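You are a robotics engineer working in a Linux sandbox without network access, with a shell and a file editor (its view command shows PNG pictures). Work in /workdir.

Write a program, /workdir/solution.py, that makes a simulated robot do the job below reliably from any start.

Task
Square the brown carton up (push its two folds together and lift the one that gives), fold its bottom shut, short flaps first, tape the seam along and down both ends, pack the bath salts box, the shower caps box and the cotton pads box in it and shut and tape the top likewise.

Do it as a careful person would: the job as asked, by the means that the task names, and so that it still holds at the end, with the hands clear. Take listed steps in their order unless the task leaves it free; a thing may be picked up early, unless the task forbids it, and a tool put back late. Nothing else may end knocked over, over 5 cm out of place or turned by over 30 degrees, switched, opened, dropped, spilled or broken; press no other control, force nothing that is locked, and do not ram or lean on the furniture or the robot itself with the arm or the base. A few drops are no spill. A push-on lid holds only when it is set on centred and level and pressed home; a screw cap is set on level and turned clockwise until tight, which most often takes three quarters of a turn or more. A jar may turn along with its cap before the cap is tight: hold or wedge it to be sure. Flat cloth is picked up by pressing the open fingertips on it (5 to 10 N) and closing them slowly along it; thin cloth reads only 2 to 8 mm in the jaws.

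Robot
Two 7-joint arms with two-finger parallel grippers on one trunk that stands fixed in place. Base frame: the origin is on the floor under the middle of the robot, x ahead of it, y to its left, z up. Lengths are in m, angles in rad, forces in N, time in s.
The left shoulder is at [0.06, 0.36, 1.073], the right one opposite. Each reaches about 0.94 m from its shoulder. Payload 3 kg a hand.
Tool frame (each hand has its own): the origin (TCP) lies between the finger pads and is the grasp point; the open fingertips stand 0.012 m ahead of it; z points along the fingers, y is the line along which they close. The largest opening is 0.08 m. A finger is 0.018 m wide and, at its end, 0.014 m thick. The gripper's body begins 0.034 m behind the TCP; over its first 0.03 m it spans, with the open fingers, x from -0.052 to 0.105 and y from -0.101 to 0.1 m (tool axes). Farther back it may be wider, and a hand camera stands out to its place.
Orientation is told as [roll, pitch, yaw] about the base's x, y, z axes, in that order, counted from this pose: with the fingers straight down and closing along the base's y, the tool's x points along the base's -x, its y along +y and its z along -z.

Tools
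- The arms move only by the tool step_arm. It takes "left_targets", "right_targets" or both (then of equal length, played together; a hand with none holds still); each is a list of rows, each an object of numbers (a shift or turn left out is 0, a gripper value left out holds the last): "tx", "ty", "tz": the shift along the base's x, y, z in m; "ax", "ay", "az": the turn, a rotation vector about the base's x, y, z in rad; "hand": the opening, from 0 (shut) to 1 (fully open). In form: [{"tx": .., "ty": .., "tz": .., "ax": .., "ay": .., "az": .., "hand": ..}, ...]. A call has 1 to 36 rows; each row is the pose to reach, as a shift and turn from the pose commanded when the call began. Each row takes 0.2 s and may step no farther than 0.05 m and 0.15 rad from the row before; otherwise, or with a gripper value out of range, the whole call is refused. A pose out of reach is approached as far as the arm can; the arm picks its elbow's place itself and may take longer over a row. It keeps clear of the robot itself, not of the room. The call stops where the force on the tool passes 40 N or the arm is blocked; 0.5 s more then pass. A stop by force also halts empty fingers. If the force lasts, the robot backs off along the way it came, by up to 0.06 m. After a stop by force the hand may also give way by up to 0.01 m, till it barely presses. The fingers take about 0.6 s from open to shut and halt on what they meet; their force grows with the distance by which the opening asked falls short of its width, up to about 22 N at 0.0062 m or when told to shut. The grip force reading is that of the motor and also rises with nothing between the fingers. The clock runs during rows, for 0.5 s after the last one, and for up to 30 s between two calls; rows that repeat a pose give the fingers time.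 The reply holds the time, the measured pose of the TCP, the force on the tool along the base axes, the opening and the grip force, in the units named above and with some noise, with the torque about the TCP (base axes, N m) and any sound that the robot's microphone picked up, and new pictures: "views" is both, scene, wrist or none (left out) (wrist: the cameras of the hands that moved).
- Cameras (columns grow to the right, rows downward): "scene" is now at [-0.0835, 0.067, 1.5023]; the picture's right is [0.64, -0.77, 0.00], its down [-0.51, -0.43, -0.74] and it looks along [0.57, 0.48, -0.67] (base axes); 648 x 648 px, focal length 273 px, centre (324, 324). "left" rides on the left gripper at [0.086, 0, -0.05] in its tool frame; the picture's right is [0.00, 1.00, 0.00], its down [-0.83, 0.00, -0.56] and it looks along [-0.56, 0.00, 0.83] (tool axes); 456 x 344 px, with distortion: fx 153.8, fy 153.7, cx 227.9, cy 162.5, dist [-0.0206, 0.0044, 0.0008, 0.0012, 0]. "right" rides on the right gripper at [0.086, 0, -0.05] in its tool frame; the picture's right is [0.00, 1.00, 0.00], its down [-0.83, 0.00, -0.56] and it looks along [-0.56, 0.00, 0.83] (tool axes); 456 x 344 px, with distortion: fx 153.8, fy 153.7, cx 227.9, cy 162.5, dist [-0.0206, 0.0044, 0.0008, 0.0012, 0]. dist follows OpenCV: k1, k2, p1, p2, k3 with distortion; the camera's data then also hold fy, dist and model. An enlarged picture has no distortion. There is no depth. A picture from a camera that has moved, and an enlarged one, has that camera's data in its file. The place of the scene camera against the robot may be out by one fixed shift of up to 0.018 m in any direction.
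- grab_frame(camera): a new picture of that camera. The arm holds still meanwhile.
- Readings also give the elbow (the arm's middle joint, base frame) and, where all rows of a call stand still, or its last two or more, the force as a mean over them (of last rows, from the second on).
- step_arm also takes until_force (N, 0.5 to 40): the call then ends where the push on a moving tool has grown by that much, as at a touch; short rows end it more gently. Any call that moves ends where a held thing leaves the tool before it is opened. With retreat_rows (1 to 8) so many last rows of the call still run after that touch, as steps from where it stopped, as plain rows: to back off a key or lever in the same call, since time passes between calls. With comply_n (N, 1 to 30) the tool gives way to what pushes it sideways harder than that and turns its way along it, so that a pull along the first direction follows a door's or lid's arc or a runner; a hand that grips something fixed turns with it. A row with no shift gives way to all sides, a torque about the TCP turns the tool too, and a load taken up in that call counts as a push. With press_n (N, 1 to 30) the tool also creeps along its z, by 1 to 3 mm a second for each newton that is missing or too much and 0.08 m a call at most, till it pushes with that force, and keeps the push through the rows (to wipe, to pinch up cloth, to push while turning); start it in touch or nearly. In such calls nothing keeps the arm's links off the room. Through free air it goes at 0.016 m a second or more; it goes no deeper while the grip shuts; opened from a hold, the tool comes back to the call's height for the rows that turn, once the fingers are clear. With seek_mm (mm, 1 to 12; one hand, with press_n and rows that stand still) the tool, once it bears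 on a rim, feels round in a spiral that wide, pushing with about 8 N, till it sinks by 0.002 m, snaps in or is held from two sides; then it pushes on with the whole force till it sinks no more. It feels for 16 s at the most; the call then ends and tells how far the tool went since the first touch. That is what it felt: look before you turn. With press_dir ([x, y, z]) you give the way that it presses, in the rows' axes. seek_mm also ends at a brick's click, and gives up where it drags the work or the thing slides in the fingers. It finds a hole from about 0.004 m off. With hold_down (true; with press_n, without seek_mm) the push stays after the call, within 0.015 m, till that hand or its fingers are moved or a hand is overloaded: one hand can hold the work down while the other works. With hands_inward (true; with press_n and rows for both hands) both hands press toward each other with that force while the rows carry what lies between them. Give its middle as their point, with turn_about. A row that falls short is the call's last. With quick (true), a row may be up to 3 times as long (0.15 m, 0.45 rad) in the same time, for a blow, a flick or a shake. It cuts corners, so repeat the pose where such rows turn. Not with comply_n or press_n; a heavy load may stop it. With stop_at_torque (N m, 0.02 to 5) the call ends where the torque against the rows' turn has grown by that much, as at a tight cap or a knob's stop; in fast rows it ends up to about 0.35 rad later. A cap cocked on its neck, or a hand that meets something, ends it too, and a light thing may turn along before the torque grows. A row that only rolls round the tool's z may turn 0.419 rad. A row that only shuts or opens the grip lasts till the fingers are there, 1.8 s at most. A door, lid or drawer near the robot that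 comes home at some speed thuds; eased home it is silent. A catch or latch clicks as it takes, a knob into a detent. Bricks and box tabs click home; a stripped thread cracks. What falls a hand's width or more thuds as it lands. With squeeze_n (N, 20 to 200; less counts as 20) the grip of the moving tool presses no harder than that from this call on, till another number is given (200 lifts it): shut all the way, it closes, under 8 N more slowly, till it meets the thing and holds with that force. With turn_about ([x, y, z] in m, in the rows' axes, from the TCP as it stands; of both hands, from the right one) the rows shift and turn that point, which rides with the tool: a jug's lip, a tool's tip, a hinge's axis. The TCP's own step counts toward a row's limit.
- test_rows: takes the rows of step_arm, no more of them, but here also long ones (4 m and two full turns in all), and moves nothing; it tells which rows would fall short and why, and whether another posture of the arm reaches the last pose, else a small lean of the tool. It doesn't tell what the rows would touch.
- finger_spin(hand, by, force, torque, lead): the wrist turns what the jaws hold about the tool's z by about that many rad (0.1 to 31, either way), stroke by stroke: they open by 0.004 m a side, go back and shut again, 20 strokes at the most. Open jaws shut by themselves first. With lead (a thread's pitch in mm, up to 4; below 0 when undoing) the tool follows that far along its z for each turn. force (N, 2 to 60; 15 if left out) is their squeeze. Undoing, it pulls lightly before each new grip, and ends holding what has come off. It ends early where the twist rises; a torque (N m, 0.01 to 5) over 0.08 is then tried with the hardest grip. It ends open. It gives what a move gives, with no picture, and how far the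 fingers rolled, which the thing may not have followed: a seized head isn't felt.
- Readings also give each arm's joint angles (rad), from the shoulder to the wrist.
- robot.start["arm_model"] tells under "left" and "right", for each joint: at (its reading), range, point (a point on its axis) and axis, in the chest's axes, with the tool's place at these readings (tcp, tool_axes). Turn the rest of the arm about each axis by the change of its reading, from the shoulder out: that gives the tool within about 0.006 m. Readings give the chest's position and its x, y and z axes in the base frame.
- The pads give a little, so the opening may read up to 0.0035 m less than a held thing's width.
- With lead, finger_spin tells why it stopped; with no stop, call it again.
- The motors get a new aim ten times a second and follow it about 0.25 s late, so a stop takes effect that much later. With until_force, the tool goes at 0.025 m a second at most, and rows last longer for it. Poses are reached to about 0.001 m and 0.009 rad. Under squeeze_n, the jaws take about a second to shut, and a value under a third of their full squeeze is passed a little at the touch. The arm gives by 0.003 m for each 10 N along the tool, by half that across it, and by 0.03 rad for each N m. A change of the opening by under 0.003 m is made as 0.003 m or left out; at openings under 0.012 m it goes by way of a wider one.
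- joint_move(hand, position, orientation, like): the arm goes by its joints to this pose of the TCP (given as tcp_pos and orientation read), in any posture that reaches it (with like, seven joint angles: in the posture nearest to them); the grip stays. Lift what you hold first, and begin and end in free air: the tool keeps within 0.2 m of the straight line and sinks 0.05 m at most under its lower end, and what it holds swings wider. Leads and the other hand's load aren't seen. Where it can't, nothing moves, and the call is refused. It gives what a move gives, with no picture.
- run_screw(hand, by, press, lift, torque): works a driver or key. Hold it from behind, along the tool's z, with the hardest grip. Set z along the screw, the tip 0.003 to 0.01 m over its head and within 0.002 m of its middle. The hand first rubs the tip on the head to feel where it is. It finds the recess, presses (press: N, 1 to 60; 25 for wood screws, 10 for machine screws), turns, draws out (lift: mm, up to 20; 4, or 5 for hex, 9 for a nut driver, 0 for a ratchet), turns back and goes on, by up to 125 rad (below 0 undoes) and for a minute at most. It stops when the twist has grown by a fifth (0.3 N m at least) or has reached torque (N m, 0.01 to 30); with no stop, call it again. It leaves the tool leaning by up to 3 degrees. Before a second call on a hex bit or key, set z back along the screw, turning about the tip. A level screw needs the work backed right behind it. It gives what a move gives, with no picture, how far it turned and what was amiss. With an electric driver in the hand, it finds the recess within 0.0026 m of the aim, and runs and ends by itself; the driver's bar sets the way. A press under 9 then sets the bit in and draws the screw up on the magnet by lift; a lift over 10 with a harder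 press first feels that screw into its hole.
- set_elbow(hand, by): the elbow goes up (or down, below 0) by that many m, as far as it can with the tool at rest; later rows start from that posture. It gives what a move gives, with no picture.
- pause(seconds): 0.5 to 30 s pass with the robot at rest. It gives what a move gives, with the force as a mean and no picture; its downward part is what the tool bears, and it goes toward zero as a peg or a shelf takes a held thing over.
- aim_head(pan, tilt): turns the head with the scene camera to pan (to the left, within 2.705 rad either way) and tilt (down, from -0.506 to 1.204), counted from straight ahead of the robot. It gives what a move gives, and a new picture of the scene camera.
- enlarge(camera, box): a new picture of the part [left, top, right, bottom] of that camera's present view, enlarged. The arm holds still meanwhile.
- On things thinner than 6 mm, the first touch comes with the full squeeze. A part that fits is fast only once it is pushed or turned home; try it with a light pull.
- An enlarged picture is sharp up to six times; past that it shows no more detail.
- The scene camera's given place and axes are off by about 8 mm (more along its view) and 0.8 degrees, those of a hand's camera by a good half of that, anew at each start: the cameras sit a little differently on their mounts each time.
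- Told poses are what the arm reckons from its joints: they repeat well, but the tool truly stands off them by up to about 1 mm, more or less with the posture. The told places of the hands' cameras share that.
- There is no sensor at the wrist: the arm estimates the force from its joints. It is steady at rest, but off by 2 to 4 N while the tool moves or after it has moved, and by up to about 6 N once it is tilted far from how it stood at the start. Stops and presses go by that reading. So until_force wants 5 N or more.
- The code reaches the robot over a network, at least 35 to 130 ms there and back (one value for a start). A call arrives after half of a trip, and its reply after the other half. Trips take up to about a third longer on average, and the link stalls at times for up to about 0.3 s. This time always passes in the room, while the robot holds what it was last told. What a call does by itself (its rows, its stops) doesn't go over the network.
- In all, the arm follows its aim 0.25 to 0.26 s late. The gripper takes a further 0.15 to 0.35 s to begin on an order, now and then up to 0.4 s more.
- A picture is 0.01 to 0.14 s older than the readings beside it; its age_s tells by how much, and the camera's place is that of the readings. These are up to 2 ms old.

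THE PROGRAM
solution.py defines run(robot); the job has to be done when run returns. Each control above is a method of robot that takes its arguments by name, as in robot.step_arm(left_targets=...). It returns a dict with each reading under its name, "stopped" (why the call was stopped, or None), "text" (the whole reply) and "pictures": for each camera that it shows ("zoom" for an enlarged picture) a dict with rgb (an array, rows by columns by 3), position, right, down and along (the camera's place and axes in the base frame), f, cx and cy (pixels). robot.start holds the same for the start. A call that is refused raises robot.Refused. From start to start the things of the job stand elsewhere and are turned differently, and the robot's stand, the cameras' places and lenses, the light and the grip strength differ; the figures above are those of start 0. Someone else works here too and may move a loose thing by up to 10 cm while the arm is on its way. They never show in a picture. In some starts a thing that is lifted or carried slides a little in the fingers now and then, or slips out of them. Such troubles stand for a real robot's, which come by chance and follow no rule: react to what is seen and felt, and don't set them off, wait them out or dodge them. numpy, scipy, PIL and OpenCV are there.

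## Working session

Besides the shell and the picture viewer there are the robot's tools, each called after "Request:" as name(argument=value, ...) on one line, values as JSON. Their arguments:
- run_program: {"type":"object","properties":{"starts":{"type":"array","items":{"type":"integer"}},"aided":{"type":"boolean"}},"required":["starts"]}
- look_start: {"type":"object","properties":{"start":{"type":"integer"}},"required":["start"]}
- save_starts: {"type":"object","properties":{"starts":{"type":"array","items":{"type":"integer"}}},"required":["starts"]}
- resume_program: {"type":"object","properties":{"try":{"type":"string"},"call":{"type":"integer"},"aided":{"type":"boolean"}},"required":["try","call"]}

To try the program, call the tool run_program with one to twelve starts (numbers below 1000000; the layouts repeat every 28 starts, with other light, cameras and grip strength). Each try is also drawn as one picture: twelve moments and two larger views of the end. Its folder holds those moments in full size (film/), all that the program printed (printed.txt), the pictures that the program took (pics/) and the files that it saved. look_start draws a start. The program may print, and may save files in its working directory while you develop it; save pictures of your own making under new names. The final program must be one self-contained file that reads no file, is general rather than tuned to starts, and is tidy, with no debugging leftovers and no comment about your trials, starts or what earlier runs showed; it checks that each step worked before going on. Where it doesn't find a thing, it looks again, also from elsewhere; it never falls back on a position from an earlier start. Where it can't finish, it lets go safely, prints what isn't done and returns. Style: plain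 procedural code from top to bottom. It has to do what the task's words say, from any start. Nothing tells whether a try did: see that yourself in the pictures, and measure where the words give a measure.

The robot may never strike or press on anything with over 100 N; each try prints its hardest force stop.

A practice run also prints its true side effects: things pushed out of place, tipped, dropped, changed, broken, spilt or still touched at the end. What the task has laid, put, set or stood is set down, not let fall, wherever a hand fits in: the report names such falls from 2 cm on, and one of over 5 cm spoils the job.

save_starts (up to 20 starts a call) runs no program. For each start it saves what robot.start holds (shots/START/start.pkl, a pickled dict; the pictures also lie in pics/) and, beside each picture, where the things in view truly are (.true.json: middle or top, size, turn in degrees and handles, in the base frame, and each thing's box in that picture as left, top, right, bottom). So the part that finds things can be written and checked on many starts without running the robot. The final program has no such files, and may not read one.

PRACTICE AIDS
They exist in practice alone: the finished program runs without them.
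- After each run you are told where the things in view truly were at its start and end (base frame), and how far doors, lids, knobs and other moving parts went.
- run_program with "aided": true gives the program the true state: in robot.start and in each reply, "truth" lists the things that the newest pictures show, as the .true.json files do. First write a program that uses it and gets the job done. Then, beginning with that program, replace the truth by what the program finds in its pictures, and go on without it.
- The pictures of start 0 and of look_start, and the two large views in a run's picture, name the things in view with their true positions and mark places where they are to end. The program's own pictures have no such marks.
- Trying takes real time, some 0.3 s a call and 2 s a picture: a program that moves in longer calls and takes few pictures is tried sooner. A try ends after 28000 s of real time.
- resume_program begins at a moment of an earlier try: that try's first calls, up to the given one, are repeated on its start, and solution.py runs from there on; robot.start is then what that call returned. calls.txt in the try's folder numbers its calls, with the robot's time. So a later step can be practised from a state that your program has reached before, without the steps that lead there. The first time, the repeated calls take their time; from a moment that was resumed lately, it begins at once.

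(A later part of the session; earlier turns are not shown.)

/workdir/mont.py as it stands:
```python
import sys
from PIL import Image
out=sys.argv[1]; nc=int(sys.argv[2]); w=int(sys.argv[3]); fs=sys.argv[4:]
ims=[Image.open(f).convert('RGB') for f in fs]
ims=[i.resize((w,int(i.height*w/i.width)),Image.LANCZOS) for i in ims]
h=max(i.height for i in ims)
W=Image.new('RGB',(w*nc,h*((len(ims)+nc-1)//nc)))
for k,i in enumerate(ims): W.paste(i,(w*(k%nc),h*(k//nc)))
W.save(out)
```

View /workdir/runs/087_start79/film.png

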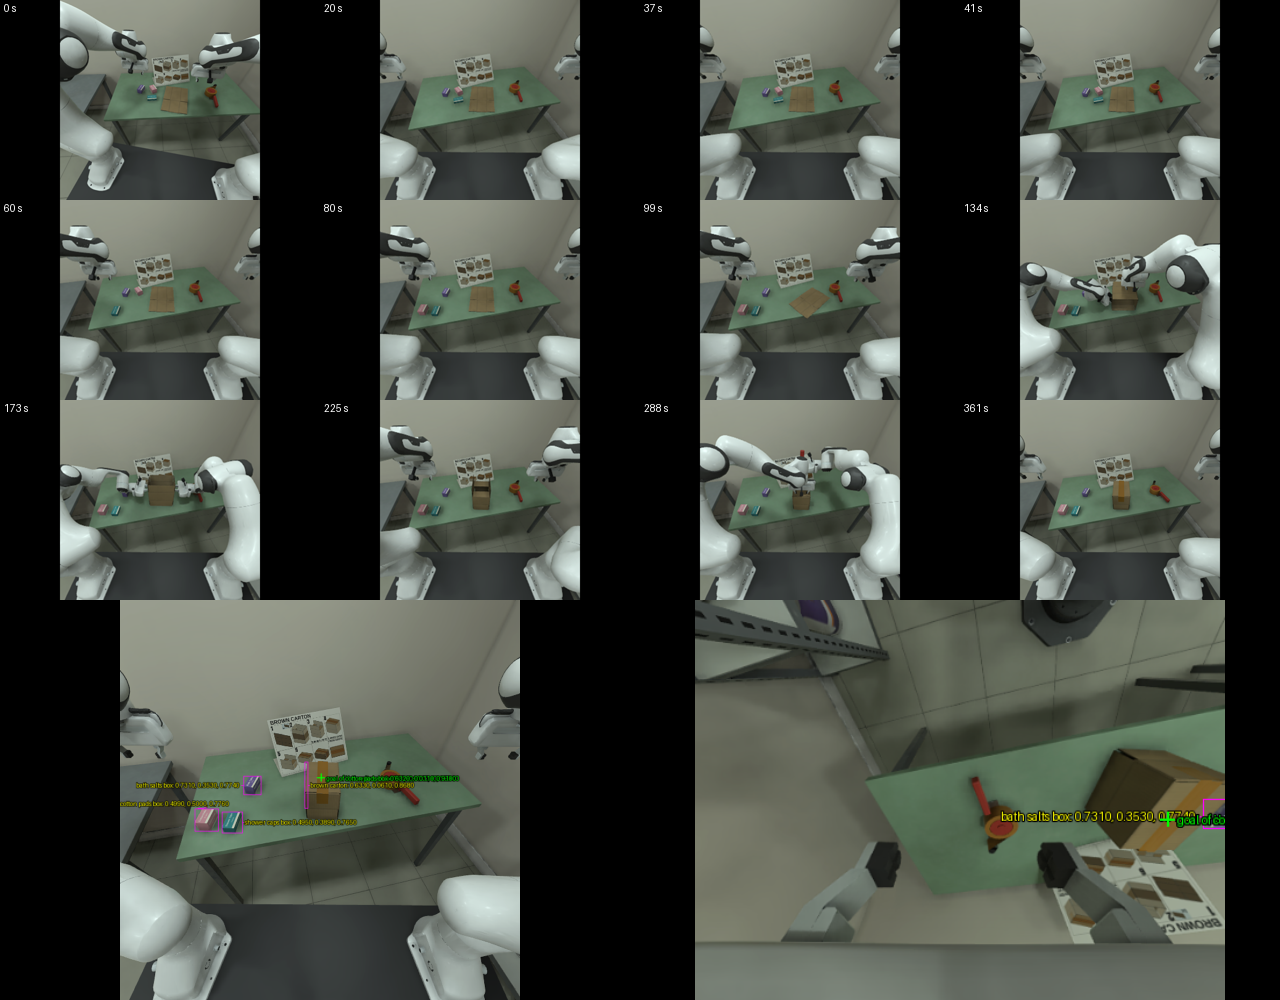

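```bash
cd /workdir; ls runs/087_start79/pics | tail -12; ls runs/087_start79/film; cat mk.sh; cat dev.py | head -120; cat rec.sh; cat rep.sh; cat tr.sh
```

```text
157_zoom.json
157_zoom.png
158_zoom.json
158_zoom.png
160_zoom.json
160_zoom.png
172_zoom.json
172_zoom.png
178_right.json
178_right.png
201_right.json
201_right.png
00_0s.png
01_20s.png
02_37s.png
03_41s.png
04_60s.png
05_80s.png
06_99s.png
07_134s.png
08_173s.png
09_225s.png
10_288s.png
11_361s.png
#!/bin/bash
# mk.sh final | mk.sh LAST [FIRST trydir]
cd /workdir; cat src/*.py > solution.py
[ "$1" = final ] && exit
python3 - "$@" <<'P'
import sys,pickle
a=sys.argv[1:]; st=''
if len(a)>1:
    b=open(f'runs/{a[2]}/state{a[1]}.pkl','rb').read(); st=__import__('zlib').compress(b).hex(); print('resume',a[2],'call',pickle.loads(b)['n'])
open('solution.py','a').write(open('dev.py').read()+f'FIRST,LAST={a[1] if st else 0},{a[0]}\nSTATE="{st}"\n')
P


# ================= dev tail
import pickle, time, traceback
np.set_printoptions(precision=3,suppress=True,linewidth=200)
DV=SimpleNamespace(n=0,T={},k=0,qs=[])
def log(*a):
    with open('log.txt','a') as f: f.write(' '.join(str(x) for x in a)+'\n')
def mm(p): return '('+','.join('%d'%round(1000*x) for x in p)+')'
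def cstate():
    T=DV.T
    if 'back wall' not in T: return ''
    a=lambda n:'%d'%T[n]['now'] if n in T else '-'
    return 'w%.0f b:%s t:%s'%(T['back wall']['now'],','.join(a(n+' bottom flap') for n in ('left','right','front','back')),','.join(a(n+' top flap') for n in ('left','right','front','back')))
_call=call
def call(control,**kw):
    r=_call(control,**kw); DV.n+=1
    for t in r.get('truth',[]): DV.T[t['name'].replace('brown carton ','')]=t
    known=('time_s','the elbow','left_','right_','chest','head pan','left joints allow','right joints allow','stops so far')
    extra=[l for l in r['text'].split('\n') if l and not l.startswith(known) and 'it has an f' not in l and l!='taken']
    extra=['touch' if 'as much as was asked' in e else e for e in extra]
    if control=='set_elbow': extra=[e for e in extra if 'out of reach' not in e]
    if extra and control!='aim_head': log('   [%d]'%DV.n,' / '.join(e.split('; the commanded pose')[0].replace(' (the readings are from after the stop)','')[:170] for e in extra))
    if control in('step_arm','pause'):
        import sys; f=sys._getframe(1)
        while f.f_code.co_name in('move','move_both','move_one','set_jaws'): f=f.f_back
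        with open('trace.txt','a') as o: o.write('%d %s:%d '%(DV.n,f.f_code.co_name,f.f_lineno)+' '.join('%s%s f%s o%.1f/%.0f'%(h[0].upper(),mm(r[h+'_tcp_pos']),mm(np.array(r[h+'_force'])/1000),r[h+'_opening']*1000,r[h+'_finger_force']) for h in SIDE)+' '+cstate()+'\n')
    with open('replies.pkl','ab') as f: pickle.dump({**{k:v for k,v in job.reading.items() if k!='pictures'},'truth':dict(DV.T),'n':DV.n},f)
    return r
_fit=fit
def fit(picture,signs,shape,guess,spread):
    v,q=_fit(picture,signs,shape,guess,spread); DV.q=q; DV.qs.append(q)
    im=picture['rgb'].copy(); cs=cv2.findContours(silhouette(picture,shape(*v)),cv2.RETR_LIST,cv2.CHAIN_APPROX_NONE)[0]; cv2.drawContours(im,cs,-1,(255,255,0),1)
    cv2.putText(im,'%d q%.2f'%(DV.n,q),(5,30),0,1,(255,255,255),2); cv2.imwrite('fit_%03d.jpg'%DV.n,im[...,::-1])
    return v,q
_find=find
def find(name,*a,**k):
    out=_find(name,*a,**k); p=out[0]; t=DV.T.get({'carton':'brown carton','tape gun':'red tape gun'}.get(name,name)); e=''
    if t:
        c=np.array(t['centre'])+(.07*np.array([cos(t['yaw']),sin(t['yaw']),0]) if name=='carton' else 0)
        e='err%s %.1f z%.1f'%(mm(p[:2,3]-c[:2]),wrap(heading(p)-t['yaw'],180),1000*(job.table-t['foot_top_z'][0]))+(' tilt%d'%t['tilt'] if t['tilt'] else '')
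    log(DV.n,name[:6],mm(p[:2,3]),'%.0f q%.2f'%(heading(p),DV.q),e); return out
_fit_carton=fit_carton
def fit_carton(shape,near,angles,spreads):
    p,v=_fit_carton(shape,near,angles,spreads); T=DV.T; e=''
    if 'back wall' in T and 'back bottom flap' in T and 'brown carton' in T:
        c=np.array(T['brown carton']['centre'])
        if len(v)>1: c=(c+T['back wall']['centre'])/2
        x=T['back bottom flap']['axis']; e='err%s %.1f'%(mm(p[:2,3]-c[:2]),wrap(heading(p)-np.degrees(np.arctan2(x[1],x[0])),180))
    log(DV.n,'CARTON',mm(p[:2,3]),'%.0f q%.2f'%(heading(p),DV.q),v.round(),e,cstate()); return p,v
_sit=seam_is_taped
def seam_is_taped(e):
    r=_sit(e); log('tape',r,'held',mm(np.concatenate(change(inverse(GUN_GRASP),job.held)))); return r
def run(robot):
    if 'left_tcp_pos' not in robot.start: robot.start.update(robot.pause(seconds=.5))
    begin(robot)
    if STATE: s=pickle.loads(__import__('zlib').decompress(bytes.fromhex(STATE))); DV.n=s.pop('n'); vars(job).update(s); job.overview={'scene':{**job.overview,'camera':'scene','rgb':np.zeros((648,648,3),np.uint8)}}; job.table_tint=job.table_tint if isinstance(job.table_tint,dict) else dict.fromkeys(('scene',*SIDE),job.table_tint)
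    try:
        for i,(name,step,*args) in list(enumerate(STEPS))[FIRST:LAST+1]:
            log('== %d %s @%d t%.0f'%(i,name,DV.n,job.reading['time_s'])); step(*args)
            s={k:v for k,v in vars(job).items() if k not in('robot','reading')}; s['n']=DV.n; s['overview']={k:v for k,v in job.overview['scene'].items() if k!='rgb'}
            if 'inside' in s: s['inside']=s['inside'].astype(np.float16)
            pickle.dump(s,open('state%d.pkl'%(i+1),'wb'))
            if step is choose_spot: log('spot',mm(job.spot[:3,3]),'%.0f'%heading(job.spot),'cam',mm(job.camera_error),'tint',*job.table_tint.values())
        log('== END @%d t%.0f'%(DV.n,job.reading['time_s']),cstate())
    except Exception as e:
        log('FAIL @%d'%DV.n,repr(e)[:200],[(f.name,f.lineno) for f in traceback.extract_tb(e.__traceback__)][1:],cstate(),job.reading['left_joint angles'],job.reading['right_joint angles'])
        look_at(np.array([.64,0,.85]),.45)
_sc=spot_colour
def spot_colour(name,size,camera):
    p,f=_sc(name,size,camera)
    if camera!='scene':
        t=DV.T.get(name); log(DV.n,'spot',camera,name[:6],mm(p[:2]),'full %.2f'%f,'err'+mm(p[:2]-t['centre'][:2]) if t else '')
    return p,f
_fh=find_held_gun
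def find_held_gun():
    try: _fh()
    finally: log(DV.n,'HELD',mm(np.concatenate(change(inverse(GUN_GRASP),job.held))),'q',np.round(DV.qs[-1],2))
_gs=follow_slide
def follow_slide():
    r=_gs(); p=job.overview['right']; im=p['rgb'].copy(); e=evidence(p,'tape gun'); cv2.drawContours(im,cv2.findContours(np.uint8(e>0),1,1)[0],-1,(255,255,0),1)
    for q in project(p,apply(measured('right')@job.held,[HANDLE+(x,0,HANDLE_SIZE[2]/2) for x in(-.029,-.022,0)])): cv2.circle(im,tuple(int(v) for v in q),3,(0,255,255),-1)
    cv2.imwrite('slid_%03d.jpg'%DV.n,im[...,::-1])
    if r: log('   [%d] SLID'%DV.n,mm(job.held[:3,3]-inverse(GUN_GRASP)[:3,3]))
    return r
#!/bin/bash
# rec.sh try step end : dev build that starts with the gun recovery
./mk.sh $2 $2 $1
cat >> solution.py <<P
def _rec():
    stand_aside(); job.gun_home=job.gun; job.carton=find_carton(job.carton,"$3",short=90,long=90)[0]; recover_gun(job.gun); centre_carton("$3",60); tape("$3")
STEPS[$2]=("recover",_rec)
P
#!/bin/bash
# rep.sh NNN : short report of a run
for d in runs/$1_*; do echo "## $d $(grep -h '^spot' $d/log.txt | cut -d' ' -f2,3) rips $(grep -o rip $d/log.txt | wc -l)"; grep -E "^   \[" $d/log.txt | grep -vE "\] (heard: (rip|snap)(, (rip|snap))*|touch)$" | cut -c1-190 | head -6; grep -E "END|FAIL" $d/log.txt | sed -E 's/ \(the readings.*measured one//; s/\[-?[0-9.]+, -?[0-9.]+, .*//' | cut -c1-260; done
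#!/bin/bash
# tr.sh trydir pattern
grep -E "${2:-.}" runs/$1/trace.txt | sed -E 's/ o[0-9.]*\/[0-9-]*//g; s/ b:0,0,0,0 t:0,.,0,0//; s/^([0-9]+ .{6})[a-z_]*/\1/'
```

```bash
cd /workdir; ./mk.sh 14; cat src/c_front.py
```

```text
# ---------------------------------------------------------------- getting ready

def find_mark(picture, hand_pose, window):
    """Where a hand camera's black housing shows, within a window of where it should."""
    corners = apply(hand_pose @ shift(*MARK) @ turn(Y, MARK_TILT), CUBE * MARK_SIZE)
    mask = silhouette(picture, [corners])
    left, top, width, height = cv2.boundingRect(mask)
    pattern = np.float32(np.pad(mask[top:top + height, left:left + width], 8))
    pattern = cv2.GaussianBlur(pattern, (0, 0), 2.5) - pattern
    shade = np.pad(np.log(np.float32(picture["rgb"].max(2)) + 8), window + 8, mode="edge")
    shade = shade[top:top + height + 2 * window + 16, left:left + width + 2 * window + 16]
    corner = cv2.minMaxLoc(cv2.matchTemplate(shade, pattern, cv2.TM_CCORR))[3]
    return project(picture, apply(hand_pose, MARK)) + corner - window


def calibrate_camera():
    """Show the scene camera both hands in several places and work out how it truly sits."""
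    job.overview["scene"] = call("aim_head", pan=0.0, tilt=0.8)["pictures"]["scene"]
    views = []
    for x, y, z, roll in ((0.48, 0.22, 1.12, 0), (0.62, 0.25, 0.98, 45), (0.5, 0.22, 0.88, 30),
                          (0.68, 0.22, 0.87, 0), (0.68, 0.42, 0.87, 0), (0.48, 0.42, 0.87, 0)):
        pair = [shift(x, y * side, z) @ turn(X, -roll * side) @ turn(Z, 60 * side) @ DOWN for side in (1, -1)]
        move_both([pair] * 3, jaws=1)
        for hand in SIDE:
            views.append((look_at(apply(measured(hand), MARK), 0.0), measured(hand)))

    def misses(error):
        return (np.array([project(corrected(view, error), apply(pose, MARK)) for view, pose in views]) - marks).ravel()

    error = np.zeros(6)
    for window in (120, 30, 10):
        marks = [find_mark(corrected(view, error), pose, window) for view, pose in views]
        error = least_squares(misses, error, loss="soft_l1", x_scale=0.001).x
    if np.median(np.abs(misses(error))) > 2:
        raise Trouble("the scene camera does not show the hands clearly")
    job.camera_error = error


def nearer_hand(point):
    return min(SIDE, key=lambda hand: stretch(hand, point))


def feel_table():
    """Touch the middle of the flat carton to learn the table's height."""
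    clear_view()
    map_table()
    blank = find_blank()
    for _ in range(3):
        point = blank[:3, 3]
        hand = nearer_hand(point)
        above = tips(*point)
        move_one(hand, [raised(above, 0.2), raised(above, 0.045)], jaws=0.3)
        if not move_one(hand, raised(above, -0.03), step=CREEP, until_force=6):
            raise Trouble("the table is not to be felt")
        job.table = measured(hand)[2, 3] - TIP - BLANK[2]
        clear_view()
        blank = find_blank(blank)
        if np.linalg.norm(blank[:2, 3] - point[:2]) < 0.06:
            map_table()
            match_hand_cameras()
            note_backdrop(blank)
            return
    raise Trouble("the carton does not lie still")


def parking_place(spot, taken, gap, wish=(-0.14, 0.4)):
    """The place for a box, clear of the work at a spot and of taken places, that is nearest to a wish; or None."""
    grid = table_grid()
    ahead, left, _ = np.moveaxis(apply(inverse(spot), grid), 2, 0)
    free = (left > 0.3) & (left < 0.6) & (job.inside > 0.04) & (stretch("left", grid) < REACH) & (grid[..., 0] > 0.45)
    for point in taken:
        free &= np.linalg.norm(grid - point, axis=2) > gap
    awkward = np.abs(ahead - wish[0]) + 0.5 * np.abs(left - wish[1])
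    return grid[free][awkward[free].argmin()] if free.any() else None


def clearance(gun, spot):
    """How far the tape gun lies outside the room where the arms pass low when they work at a spot."""
    outline = np.vstack([HANDLE + CUBE * HANDLE_SIZE, disc(ROLL, ROLL_RADIUS)])
    return (np.abs(apply(inverse(spot) @ gun, outline)[:, :2]) - (0.11, 0.34)).max(1).min()


def choose_spot():
    """Pick the work spot: as straight ahead as the table, the tape gun and room for the boxes allow."""
    def nearest_spot(bearing, room):
        distance = 0.63
        for offset in (0, LONG / 2, -LONG / 2):
            ahead, left, _ = apply(turn(Z, -bearing), table_grid()[job.inside > room - abs(offset) / 3]).T
            distance = max(distance, ahead[np.abs(left - offset) < 0.005].min(initial=1.0))
        return turn(Z, bearing) @ shift(distance, 0, job.table)

    def usable(spot, gap):
        if max(stretch("left", apply(spot, 0.041 * X)), stretch("right", spot[:3, 3])) > REACH + 0.015:
            return False
        places = []
        while len(places) < len(BOXES) and (place := parking_place(spot, places, gap)) is not None:
            places.append(place)
        return len(places) == len(BOXES)

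    def awkward(spot):
        return clearance(job.gun, spot) < 0.01, abs(heading(spot)) + 400 * np.linalg.norm(spot[:2, 3])

    job.gun = find_gun()
    for gap, room in itertools.product((0.115, 0.105, 0.095), (0.09, 0.08, 0.07, 0.06, 0.05)):
        spots = [nearest_spot(bearing, room) for bearing in range(-17, 18)]
        if spots := [spot for spot in spots if usable(spot, gap)]:
            job.spot = min(spots, key=awkward)
            return
    raise Trouble("there is no room on the table where both hands reach")


def drag(hand, on, way):
    """Lower a hand to a pose where it presses lightly on a thing, slide that along a way and lift off."""
    for _ in range(3):
        move_one(hand, raised(on, 0.04), jaws=0.2)
        if move_one(hand, raised(on, 0.008), step=0.008, until_force=8):
            break
        if not move_one(hand, [on, on], step=CREEP, until_force=30):
            move_one(hand, shift(*way[:2]) @ on, step=0.005, until_force=30)
            break
        on = rigid(on[:3, 3], (turn(Z, 8 * SIDE[hand]) @ on)[:3, :3])       # a fingertip's edge has caught
    move_one(hand, raised(job.aim[hand], 0.04), step=0.012)


def drag_clear(hand, top, goal):
    """Slide a thing that has come to lie by the carton to a point, the hand's flat back to the carton."""
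    def pressing(lean):
        return raised(job.carton @ tips(*point, -yaw * SIDE[hand], lean), FINGER * sin(abs(lean)) - 0.003)

    def awkward(lean):
        wrist = apply(pressing(lean), -WRIST * Z)
        return max(REACH, *stretch(hand, [wrist, wrist + goal - top])), abs(lean - 25 * sin(yaw))

    point = apply(inverse(job.carton), top)
    ahead, left = np.clip(point[:2], (-LONG / 2, -SHORT / 2), (LONG / 2, SHORT / 2)) - point[:2]
    yaw = min(165, abs(np.degrees(np.arctan2(left, ahead))))
    on = pressing(min(range(-10, 26), key=awkward))
    move_one(hand, raised(on, 0.2))
    drag(hand, on, goal - top)
    stand_aside([hand])


def slide_box(name, way):
    """Slide a box that the left hand cannot grasp along a way."""
    top = job.boxes[name][:3, 3] + Z * BOXES[name][2]
    start = top - 0.008 * way / np.linalg.norm(way)
    hand = nearer_hand(start)
    out = away(hand, start)
    start -= out * max(0.0, stretch(hand, start) - FAR_REACH)
    lean = np.interp(stretch(hand, [start, start + way]).max(), (0.76, FAR_REACH), (30, 45), left=0)
    yaw = np.degrees(np.arctan2(out[1], out[0])) - 170 * SIDE[hand]     # the hand camera away from the table
    on = raised(tips(*start, yaw, -lean), FINGER * sin(lean) - 0.003)
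    halfway = tips(*(start - out * max(0.0, stretch(hand, start) - 0.7))[:2], job.table + 0.22, yaw / 2)
    move_one(hand, halfway)
    drag(hand, on, way)
    move_one(hand, halfway)
    stand_aside([hand])


def others(name):
    """Where the other boxes lie on the table."""
    return [box[:3, 3] for other, box in job.boxes.items() if other != name]


def hemmed_in(name):
    """Whether another box stands where the fingers have to go down."""
    def outline(pose, size):
        return cv2.minAreaRect(np.float32(1000 * apply(pose, block(size))[:, :2]))

    fingers = outline(job.boxes[name], (0.024, BOXES[name][1] + 0.05, 0))
    return any(cv2.rotatedRectangleIntersection(fingers, outline(box, BOXES[other]))[0]
               for other, box in job.boxes.items() if other != name)


def pick_box(name, depth, offset=0.0):
    """One go at a box with the left hand, the fingertips `depth` down its sides and `offset` from its middle.

    Tells whether the box is in the hand. If not, it has moved or has been slid to a better place.
    """
    _, width, height = BOXES[name]
    box, wide = job.boxes[name], (width + 0.018) / JAWS
    beyond = stretch("left", box[:3, 3]) - REACH
    if beyond > 0.01:
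        slide_box(name, -(beyond + 0.02) * away("left", box[:3, 3]))
        return False
    grasp = level(*box[:3, 3], wrap(heading(box) + 30, 180) - 30) @ tips(-offset, 0, height - depth)
    move(raised(grasp, 0.11), jaws=wide)
    moved = inverse(box) @ find_box(name, box)
    if np.linalg.norm(moved[:3, 3]) > 0.007 or abs(wrap(heading(moved), 180)) > 8:
        return False
    move([raised(grasp, 0.11), raised(grasp, 0.05)], step=0.03)
    if move(grasp, step=0.005, until_force=8):
        stand_aside(["left"])
        job.boxes[name] = box = find_box(name, box)
        if hemmed_in(name):
            slide_box(name, -0.06 * np.sign(box[:2, 0] @ from_shoulder("left", box[:3, 3])) * box[:3, 0])
        return False
    set_jaws("left", (width - 0.004) / JAWS, squeeze_n=20)          # shut any farther, the jaws crush a light box
    if not gripping("left") or abs(opening("left") - width) > 0.006:
        set_jaws("left", wide)
        return False
    move(raised(grasp, 0.02), step=0.01)
    return True


def park_box(name, place):
    """One go at setting a box down at a place on the table."""
    depth = 0.018
    with suppress(Slipped):
        if pick_box(name, depth):
            down = level(*place, heading(job.spot)) @ tips(0, 0, BOXES[name][2] - depth)
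            move([raised(job.aim["left"], 0.05), raised(down, 0.07), raised(down, 0.016)], step=0.03)
            move(down, step=0.004, until_force=8)
            set_jaws("left", (BOXES[name][1] + 0.018) / JAWS)
    stand_aside(["left"])


def make_room():
    """Move the boxes that lie in the way, close together or out of reach to the left of the spot."""
    def astray(name):
        box = job.boxes[name]
        return (apply(inverse(job.spot) @ box, block(BOXES[name]))[:, 1].min() < 0.262
                or stretch("left", box[:3, 3]) > REACH + 0.01
                or np.linalg.norm(others(name) - box[:3, 3], axis=1).min() < 0.09 or hemmed_in(name))

    job.boxes = dict.fromkeys(BOXES)
    for _ in range(16):
        job.boxes = {name: find_box(name, box) for name, box in job.boxes.items()}
        if not any(map(astray, BOXES)):
            return
        name = min(filter(astray, BOXES), key=lambda one: (hemmed_in(one), stretch("left", job.boxes[one][:3, 3])))
        places = [parking_place(job.spot, others(name), gap) for gap in (0.11, 0.1, 0.094)]
        if places[-1] is None:
            break
        park_box(name, next(place for place in places if place is not None))
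        job.boxes[name] = None
    raise Trouble("the boxes are still in the way")


def centre_blank():
    """Press on the flat carton and slide it to the spot, the fold that gives to the right."""
    goal = job.spot @ level(0, -SHORT / 2 - 0.015, 0, -90)
    blank = find_blank()
    for _ in range(8):
        yaw = wrap(heading(goal) - heading(blank))
        if np.linalg.norm(goal[:3, 3] - blank[:3, 3]) < 0.01 and abs(yaw) < 3:
            job.carton = blank @ shift(-SHORT / 2)
            return
        yaw = np.clip(yaw, -45, 45)
        start = level(*blank[:3, 3], heading(job.spot) - yaw / 2)
        presses = {"left": tips(0, 0.1, BLANK[2] - 0.007, -90), "right": tips(0, -0.1, BLANK[2] - 0.005, 90)}
        if any(stretch(hand, (start @ press)[:3, 3]) > REACH for hand, press in presses.items()):
            yaw, presses = 0, {nearer_hand(blank[:3, 3]): tips(0, 0, BLANK[2] - 0.005)}
        slid = level(*goal[:3, 3], heading(start))
        way = [slid @ turn(Z, yaw * part) for part in np.linspace(0, 1, 6)]
        for poses, step in (([raised(start, 0.15), raised(start, 0.02)], 0.04), ([start], 0.005), (way, 0.015),
                            ([raised(way[-1], 0.03)], 0.01)):
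            move(**{hand: [pose @ press for pose in poses] for hand, press in presses.items()}, jaws=0.5, step=step)
        stand_aside()
        blank = find_blank(goal)
    raise Trouble("the flat carton does not slide to the work spot")
```

Request:
run_program(starts=[79,80,88], aided=true)

```text
start 79: the program ran to its end; ended at 759 s after 363 calls; force stops 0; side effects: none; picture: runs/088_start79/film.png
truly, at the start (base frame, m): brown carton middle [0.601, -0.017, 0.751], turned -2.0 degrees; bath salts box middle [0.731, 0.353, 0.774], turned -9.0 degrees; brown carton inside top [0.6, -0.06, 0.823], turned -2.0 degrees; shower caps box middle [0.628, 0.212, 0.765], turned -74.0 degrees; cotton pads box middle [0.75, 0.226, 0.776], turned 36.0 degrees; brown carton left bottom flap middle [0.564, -0.096, 0.757], turned to 0.0 degrees (shut 90.0, open 0.0); brown carton front bottom flap middle [0.599, -0.101, 0.751], turned to 0.0 degrees (shut 90.0, open 0.0); brown carton left wall middle [0.566, -0.016, 0.757], turned to 2.0 degrees (shut 90.0, open 0.0); brown carton back bottom flap middle [0.739, -0.105, 0.76], turned to 0.0 degrees (shut 90.0, open 0.0); brown carton left top flap middle [0.568, 0.064, 0.757], turned to 0.0 degrees (shut 90.0, open 0.0); brown carton front top flap middle [0.604, 0.066, 0.751], turned to 0.0 degrees (shut 90.0, open 0.0); brown carton back wall middle [0.741, -0.022, 0.76], turned to 178.0 degrees (shut 90.0, open 0.0); brown carton back top flap middle [0.744, 0.062, 0.76], turned to 0.0 degrees (shut 90.0, open 0.0); red tape gun middle [0.76, -0.379, 0.778], turned -1.0 degrees
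truly, at the end (base frame, m): brown carton middle [0.635, 0.061, 0.799], turned -1.0 degrees; shower caps box middle [0.686, -0.016, 0.822], turned -2.0 degrees; cotton pads box middle [0.587, -0.013, 0.783], turned 179.0 degrees; red tape gun middle [0.761, -0.375, 0.778], turned 0.0 degrees; brown carton back top flap middle [0.632, -0.047, 0.847], turned to 90.3 degrees (shut 90.0, open 0.0); brown carton front top flap middle [0.634, 0.025, 0.847], turned to 90.3 degrees (shut 90.0, open 0.0)
truly, parts that move: brown carton left bottom flap turns from 90 (shut) to 0 (open) degrees: 0 at the start, 0 to 153 on the way, 89.7 at the end; brown carton front bottom flap turns from 90 (shut) to 0 (open) degrees: 0 at the start, -0.1 to 90.5 on the way, 90 at the end; brown carton left wall turns from 90 (shut) to 0 (open) degrees: 2 at the start, 2 to 132.5 on the way, 90.1 at the end; brown carton back bottom flap turns from 90 (shut) to 0 (open) degrees: 0 at the start, 0 to 90.5 on the way, 90 at the end; brown carton left top flap turns from 90 (shut) to 0 (open) degrees: 0 at the start, 0 to 116.3 on the way, 90 at the end; brown carton front top flap turns from 90 (shut) to 0 (open) degrees: 0 at the start, -87.7 to 90.3 on the way, 90.3 at the end; brown carton back wall turns from 90 (shut) to 0 (open) degrees: 178 at the start, 47.5 to 178 on the way, 89.9 at the end; brown carton back top flap turns from 90 (shut) to 0 (open) degrees: 0 at the start, -88.7 to 90.3 on the way, 90.3 at the end

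start 80: the program ran to its end; ended at 902 s after 439 calls; force stops 0; side effects: none; picture: runs/088_start80/film.png
truly, at the start (base frame, m): brown carton middle [0.614, -0.174, 0.742], turned -54.0 degrees; bath salts box middle [0.587, 0.235, 0.765], turned 30.0 degrees; brown carton inside top [0.58, -0.199, 0.814], turned -54.0 degrees; shower caps box middle [0.744, 0.204, 0.756], turned -137.0 degrees; cotton pads box middle [0.637, 0.118, 0.767], turned -79.0 degrees; brown carton front bottom flap middle [0.546, -0.223, 0.742], turned to 0.0 degrees (shut 90.0, open 0.0); brown carton left bottom flap middle [0.529, -0.192, 0.748], turned to 0.0 degrees (shut 90.0, open 0.0); brown carton back bottom flap middle [0.628, -0.337, 0.751], turned to 0.0 degrees (shut 90.0, open 0.0); brown carton left wall middle [0.594, -0.146, 0.748], turned to 2.0 degrees (shut 90.0, open 0.0); brown carton back wall middle [0.696, -0.288, 0.751], turned to 178.0 degrees (shut 90.0, open 0.0); brown carton left top flap middle [0.659, -0.099, 0.748], turned to 0.0 degrees (shut 90.0, open 0.0); brown carton front top flap middle [0.682, -0.125, 0.742], turned to 0.0 degrees (shut 90.0, open 0.0); brown carton back top flap middle [0.764, -0.239, 0.751], turned to 0.0 degrees (shut 90.0, open 0.0); red tape gun middle [0.709, -0.539, 0.769], turned 7.0 degrees
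truly, at the end (base frame, m): brown carton middle [0.635, -0.069, 0.79], turned -180.0 degrees; shower caps box middle [0.684, 0.005, 0.813], turned 179.0 degrees; cotton pads box middle [0.586, -0.001, 0.774], turned 180.0 degrees; red tape gun middle [0.711, -0.532, 0.769], turned 7.0 degrees; brown carton back top flap middle [0.629, 0.039, 0.838], turned to 90.3 degrees (shut 90.0, open 0.0); brown carton back wall middle [0.628, 0.075, 0.79], turned to 92.7 degrees (shut 90.0, open 0.0)
truly, parts that move: brown carton front bottom flap turns from 90 (shut) to 0 (open) degrees: 0 at the start, 0 to 90.4 on the way, 90 at the end; brown carton left bottom flap turns from 90 (shut) to 0 (open) degrees: 0 at the start, 0 to 154.1 on the way, 89.7 at the end; brown carton back bottom flap turns from 90 (shut) to 0 (open) degrees: 0 at the start, 0 to 90.5 on the way, 90 at the end; brown carton left wall turns from 90 (shut) to 0 (open) degrees: 2 at the start, 2 to 133.7 on the way, 87.3 at the end; brown carton back wall turns from 90 (shut) to 0 (open) degrees: 178 at the start, 46.3 to 178 on the way, 92.7 at the end; brown carton left top flap turns from 90 (shut) to 0 (open) degrees: 0 at the start, 0 to 93.1 on the way, 89.9 at the end; brown carton front top flap turns from 90 (shut) to 0 (open) degrees: 0 at the start, -88.3 to 90.3 on the way, 90.3 at the end; brown carton back top flap turns from 90 (shut) to 0 (open) degrees: 0 at the start, -88.2 to 90.3 on the way, 90.3 at the end

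start 88: the program ran to its end; ended at 777 s after 370 calls; force stops 0; side effects: none; picture: runs/088_start88/film.png
truly, at the start (base frame, m): brown carton middle [0.675, -0.336, 0.748], turned -115.0 degrees; bath salts box middle [0.608, -0.108, 0.771], turned -98.0 degrees; brown carton inside top [0.637, -0.318, 0.82], turned -115.0 degrees; shower caps box middle [0.728, -0.003, 0.762], turned 4.0 degrees; cotton pads box middle [0.849, -0.218, 0.773], turned 169.0 degrees; brown carton back bottom flap middle [0.539, -0.427, 0.757], turned to 0.0 degrees (shut 90.0, open 0.0); brown carton back wall middle [0.615, -0.463, 0.757], turned to 178.0 degrees (shut 90.0, open 0.0); brown carton front bottom flap middle [0.599, -0.3, 0.748], turned to 0.0 degrees (shut 90.0, open 0.0); brown carton left bottom flap middle [0.617, -0.27, 0.754], turned to 0.0 degrees (shut 90.0, open 0.0); brown carton left wall middle [0.69, -0.304, 0.754], turned to 2.0 degrees (shut 90.0, open 0.0); brown carton back top flap middle [0.691, -0.498, 0.757], turned to 0.0 degrees (shut 90.0, open 0.0); brown carton front top flap middle [0.75, -0.372, 0.748], turned to 0.0 degrees (shut 90.0, open 0.0); brown carton left top flap middle [0.762, -0.338, 0.754], turned to 0.0 degrees (shut 90.0, open 0.0); red tape gun middle [0.611, -0.705, 0.775], turned -10.0 degrees
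truly, at the end (base frame, m): brown carton middle [0.614, -0.037, 0.796], turned 5.0 degrees; bath salts box middle [0.673, -0.106, 0.778], turned 5.0 degrees; shower caps box middle [0.672, -0.097, 0.819], turned 5.0 degrees; cotton pads box middle [0.577, -0.114, 0.78], turned 7.0 degrees; brown carton front top flap middle [0.617, -0.073, 0.844], turned to 90.3 degrees (shut 90.0, open 0.0); brown carton left top flap middle [0.551, -0.114, 0.841], turned to 90.0 degrees (shut 90.0, open 0.0)
truly, parts that move: brown carton back bottom flap turns from 90 (shut) to 0 (open) degrees: 0 at the start, 0 to 90.3 on the way, 90 at the end; brown carton back wall turns from 90 (shut) to 0 (open) degrees: 178 at the start, 46.9 to 178 on the way, 91.4 at the end; brown carton front bottom flap turns from 90 (shut) to 0 (open) degrees: 0 at the start, -0.3 to 90.4 on the way, 90 at the end; brown carton left bottom flap turns from 90 (shut) to 0 (open) degrees: 0 at the start, 0 to 150.9 on the way, 89.7 at the end; brown carton left wall turns from 90 (shut) to 0 (open) degrees: 2 at the start, 2 to 133.1 on the way, 88.6 at the end; brown carton back top flap turns from 90 (shut) to 0 (open) degrees: 0 at the start, -88 to 90.3 on the way, 90.3 at the end; brown carton front top flap turns from 90 (shut) to 0 (open) degrees: 0 at the start, -64.5 to 90.3 on the way, 90.3 at the end; brown carton left top flap turns from 90 (shut) to 0 (open) degrees: 0 at the start, 0 to 116.5 on the way, 90 at the end
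```

```bash
cd /workdir; ./rep.sh 088; for s in 79 80 88; do echo == $s; grep -E "tape|HELD|SLID|left the" runs/088_start$s/log.txt | cut -c1-140; done
```

```text
## runs/088_start79 (630,-11,749) -1 rips 26
   [71] stopped in row 2 (left hand): the held thing left the tool
== END @363 t758 w90 b:89,89,90,90 t:90,90,90,90
## runs/088_start80 (630,0,740) 0 rips 36
   [180] heard: thud / stopped in row 20 (right hand): the held thing left the tool
== END @439 t900 w93 b:89,89,90,90 t:89,89,90,90
## runs/088_start88 (620,-109,746) -10 rips 26
== END @370 t775 w91 b:89,89,90,90 t:90,90,90,90
== 79
34 tape g (759,-378) -0 q0.98 err(-1,1) 0.8 z0.4
   [71] stopped in row 2 (left hand): the held thing left the tool
== 4 bring the tape gun within reach @90 t112
91 tape g (759,-378) -0 q0.98 err(-1,1) 0.8 z0.4
== 9 tape the bottom @152 t283
153 tape g (759,-378) -0 q0.98 err(-1,1) 0.7 z0.4
155 tape g (759,-378) -0 q0.98 err(-1,1) 0.6 z0.4
165 HELD (-1,0,1,0,10,0) q 0.7
201 tape g (761,-376) 0 q0.98 err(0,0) 0.2 z0.4
tape True held (-1,0,1,0,10,0)
== 13 tape the top @312 t644
313 tape g (761,-376) 0 q0.98 err(0,0) 0.1 z0.4
315 tape g (760,-376) 0 q0.98 err(-1,0) 0.1 z0.4
325 HELD (-2,0,3,0,67,0) q 0.72
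360 tape g (761,-374) 1 q0.98 err(0,1) 0.5 z0.4
tape True held (-2,0,3,0,67,0)
== 14 leave the tape gun where it was @362 t758
363 tape g (761,-374) 1 q0.98 err(0,1) 0.5 z0.4
== 80
36 tape g (708,-538) 7 q0.99 err(-1,1) 0.4 z-0.4
== 4 bring the tape gun within reach @84 t95
85 tape g (708,-538) 7 q0.99 err(-1,1) 0.3 z-0.4
== 9 tape the bottom @139 t243
140 tape g (708,-538) 7 q0.98 err(-1,1) 0.3 z-0.4
142 tape g (708,-538) 7 q0.99 err(-1,1) 0.3 z-0.4
152 HELD (-1,0,2,0,5,0) q 0.75
   [180] heard: thud / stopped in row 20 (right hand): the held thing left the tool
185 tape g (744,-177) -176 q0.86 err(0,0) 0.8 z-0.4
194 tape g (682,-365) -168 q0.95 err(0,0) 1.4 z-0.4
196 tape g (683,-365) -168 q0.95 err(1,0) 1.4 z-0.4
209 tape g (683,-363) -30 q0.99 err(0,0) 0.3 z-0.4
210 tape g (683,-363) -30 q0.99 err(0,0) 0.2 z-0.4
212 tape g (683,-363) -30 q0.88 err(0,0) 0.2 z-0.4
224 tape g (706,-537) 7 q0.99 err(0,0) 0.1 z-0.4
225 tape g (706,-537) 7 q0.98 err(0,0) 0.1 z-0.4
tape True held (-1,0,2,0,5,0)
== 13 tape the top @335 t668
336 tape g (706,-537) 7 q0.98 err(0,0) 0.2 z-0.4
338 tape g (706,-537) 7 q0.99 err(0,0) 0.3 z-0.4
348 HELD (-2,0,3,0,69,0) q 0.75
385 tape g (709,-534) 7 q0.98 err(0,1) 0.3 z-0.4
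387 tape g (709,-534) 7 q0.98 err(0,1) 0.3 z-0.4
389 tape g (709,-534) 7 q0.98 err(0,1) 0.4 z-0.4
400 HELD (-1,0,3,0,22,0) q 0.75
436 tape g (710,-532) 7 q0.98 err(-1,0) 0.2 z-0.4
tape True held (-1,0,3,0,22,0)
== 14 leave the tape gun where it was @438 t900
439 tape g (710,-532) 7 q0.98 err(-1,0) 0.3 z-0.4
== 88
35 tape g (610,-704) -10 q0.97 err(-1,1) 0.4 z0.0
== 4 bring the tape gun within reach @97 t130
98 tape g (610,-704) -9 q0.97 err(-1,1) 0.5 z0.0
== 9 tape the bottom @158 t293
159 tape g (610,-704) -9 q0.97 err(-1,1) 0.5 z0.0
161 tape g (610,-704) -10 q0.97 err(-1,1) 0.3 z0.0
171 HELD (-3,0,5,0,29,0) q 0.72
205 tape g (609,-703) -9 q0.97 err(-1,1) 0.2 z0.0
tape True held (-3,0,5,0,29,0)
== 13 tape the top @320 t661
321 tape g (609,-703) -9 q0.97 err(-1,1) 0.3 z0.0
323 tape g (609,-703) -9 q0.96 err(-1,1) 0.2 z0.0
333 HELD (-2,0,5,0,23,0) q 0.72
367 tape g (608,-702) -9 q0.96 err(-1,1) 0.1 z0.0
tape True held (-2,0,5,0,23,0)
== 14 leave the tape gun where it was @369 t775
370 tape g (608,-702) -9 q0.96 err(-1,1) 0.2 z0.0
```

View /workdir/runs/087_start80/film.png

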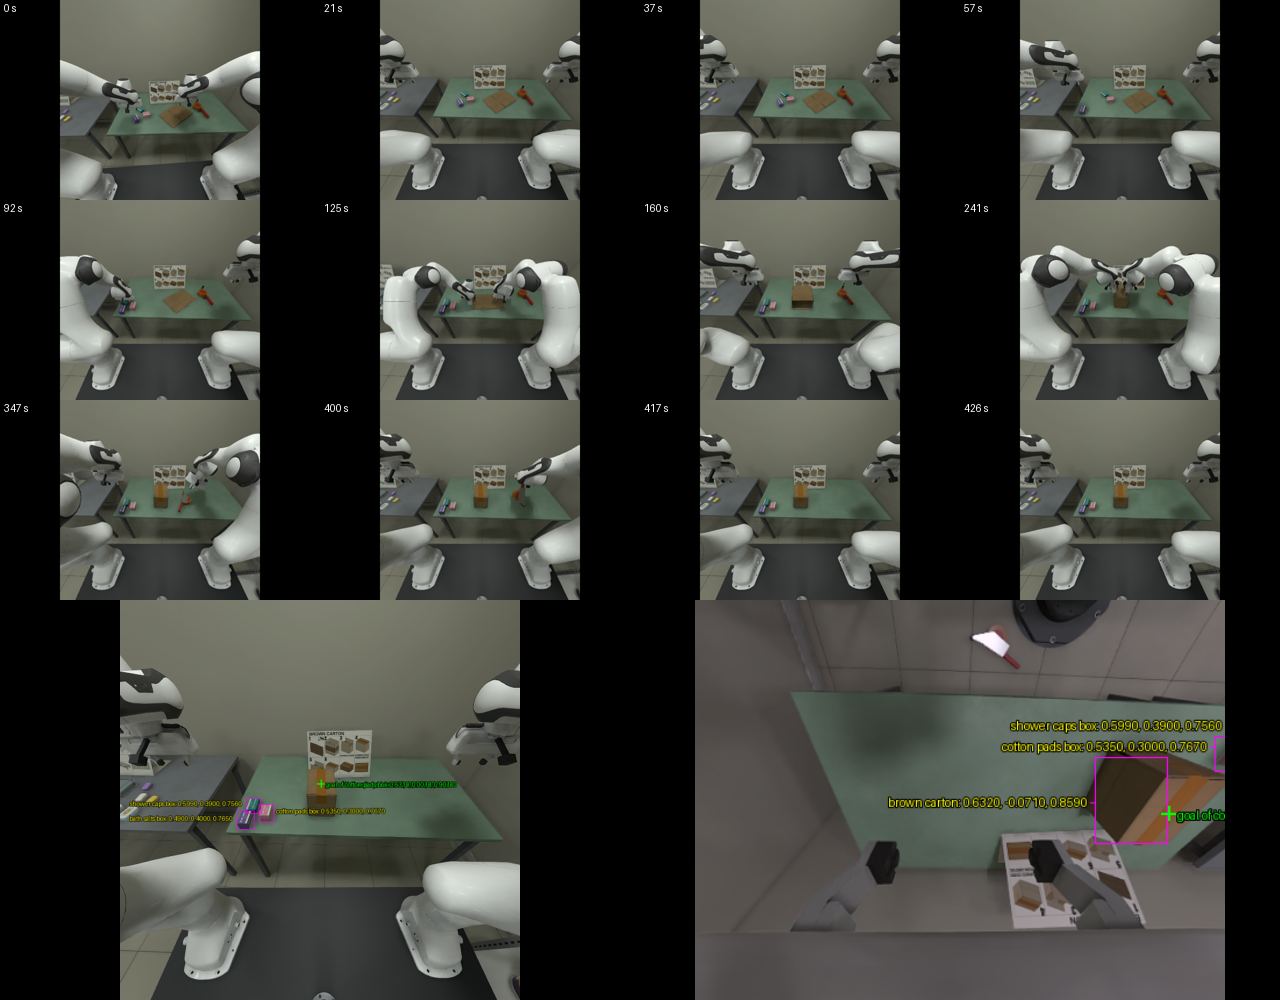

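```bash
cd /workdir; sed -n 176,238p runs/087_start80/calls.txt | tr '\n' ';' ; echo; ls runs/087_start80/pics/*.png | tail -24 | xargs -n1 basename | tr '\n' ' '; echo;  sed -n 325,368p runs/087_start88/calls.txt | tr '\n' ';' ; echo; ls runs/087_start88/pics/*.png | tail -14 | xargs -n1 basename | tr '\n' ' '
```

```text
176 339.2 s set_elbow;177 339.3 s grab_frame;178 347.1 s step_arm;179 349.7 s step_arm;180 350.8 s set_elbow;181 350.9 s enlarge;182 351.5 s enlarge;183 351.8 s grab_frame;184 352.0 s enlarge;185 354.2 s step_arm;186 354.3 s grab_frame;187 354.5 s enlarge;188 354.9 s grab_frame;189 355.0 s enlarge;190 355.2 s grab_frame;191 355.3 s enlarge;192 355.5 s enlarge;193 355.8 s grab_frame;194 356.0 s enlarge;195 359.5 s step_arm;196 360.9 s step_arm;197 362.7 s step_arm;198 364.3 s step_arm;199 366.3 s step_arm;200 367.6 s step_arm;201 372.0 s step_arm;202 372.1 s enlarge;203 377.4 s step_arm;204 380.4 s step_arm;205 383.0 s step_arm;206 384.1 s step_arm;207 385.5 s step_arm;208 386.7 s step_arm;209 388.2 s step_arm;210 393.1 s step_arm;211 399.7 s step_arm;212 407.5 s step_arm;213 410.1 s step_arm;214 413.5 s step_arm;215 413.6 s enlarge;216 413.9 s grab_frame;217 414.1 s enlarge;218 416.3 s step_arm;219 417.4 s set_elbow;220 417.5 s grab_frame;221 417.7 s enlarge;222 418.0 s grab_frame;223 418.1 s enlarge;224 418.3 s grab_frame;225 418.4 s enlarge;226 418.6 s enlarge;227 419.0 s grab_frame;228 419.2 s enlarge;229 420.9 s step_arm;230 421.0 s grab_frame;231 421.2 s enlarge;232 421.6 s grab_frame;233 421.7 s enlarge;234 421.9 s grab_frame;235 422.0 s enlarge;236 423.7 s step_arm;237 424.8 s step_arm;238 426.4 s step_arm;
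222_right.png 223_zoom.png 224_zoom.png 225_scene.png 226_zoom.png 234_zoom.png 249_zoom.png 250_scene.png 251_zoom.png 254_scene.png 255_zoom.png 256_left.png 257_zoom.png 258_right.png 259_zoom.png 260_zoom.png 261_scene.png 262_zoom.png 264_scene.png 265_zoom.png 266_left.png 267_zoom.png 268_right.png 269_zoom.png 
325 656.9 s step_arm;326 657.9 s step_arm;327 659.6 s step_arm;328 661.3 s step_arm;329 669.1 s step_arm;330 672.7 s step_arm;331 672.8 s enlarge;332 676.7 s step_arm;333 679.8 s step_arm;334 681.8 s step_arm;335 683.4 s step_arm;336 684.4 s step_arm;337 684.4 s grab_frame;338 686.3 s step_arm;339 688.8 s step_arm;340 691.2 s step_arm;341 693.8 s step_arm;342 695.2 s step_arm;343 696.8 s step_arm;344 703.7 s step_arm;345 707.7 s step_arm;346 709.5 s step_arm;347 712.7 s step_arm;348 718.8 s step_arm;349 720.2 s step_arm;350 722.6 s step_arm;351 727.1 s step_arm;352 729.2 s step_arm;353 730.8 s step_arm;354 734.8 s step_arm;355 736.7 s set_elbow;356 736.8 s grab_frame;357 744.6 s step_arm;358 750.8 s step_arm;359 752.0 s step_arm;360 755.8 s step_arm;361 755.9 s enlarge;362 756.3 s enlarge;363 756.7 s enlarge;364 764.7 s step_arm;365 770.8 s step_arm;366 772.3 s step_arm;367 773.5 s step_arm;368 776.9 s step_arm;
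316_zoom.png 321_zoom.png 330_zoom.png 336_zoom.png 346_zoom.png 361_zoom.png 362_zoom.png 364_zoom.png 375_zoom.png 381_right.png 402_right.png 407_zoom.png 408_zoom.png 409_zoom.png 
```

```bash
cd /workdir; p=runs/087_start80/pics; q=runs/087_start88/pics; python3 mont.py /tmp/m.png 3 560 $p/226_zoom.png $p/234_zoom.png runs/087_start80/film/09_400s.png $q/402_right.png $q/408_zoom.png runs/087_start88/film/11_*.png && echo ok
```

```text
ok
```

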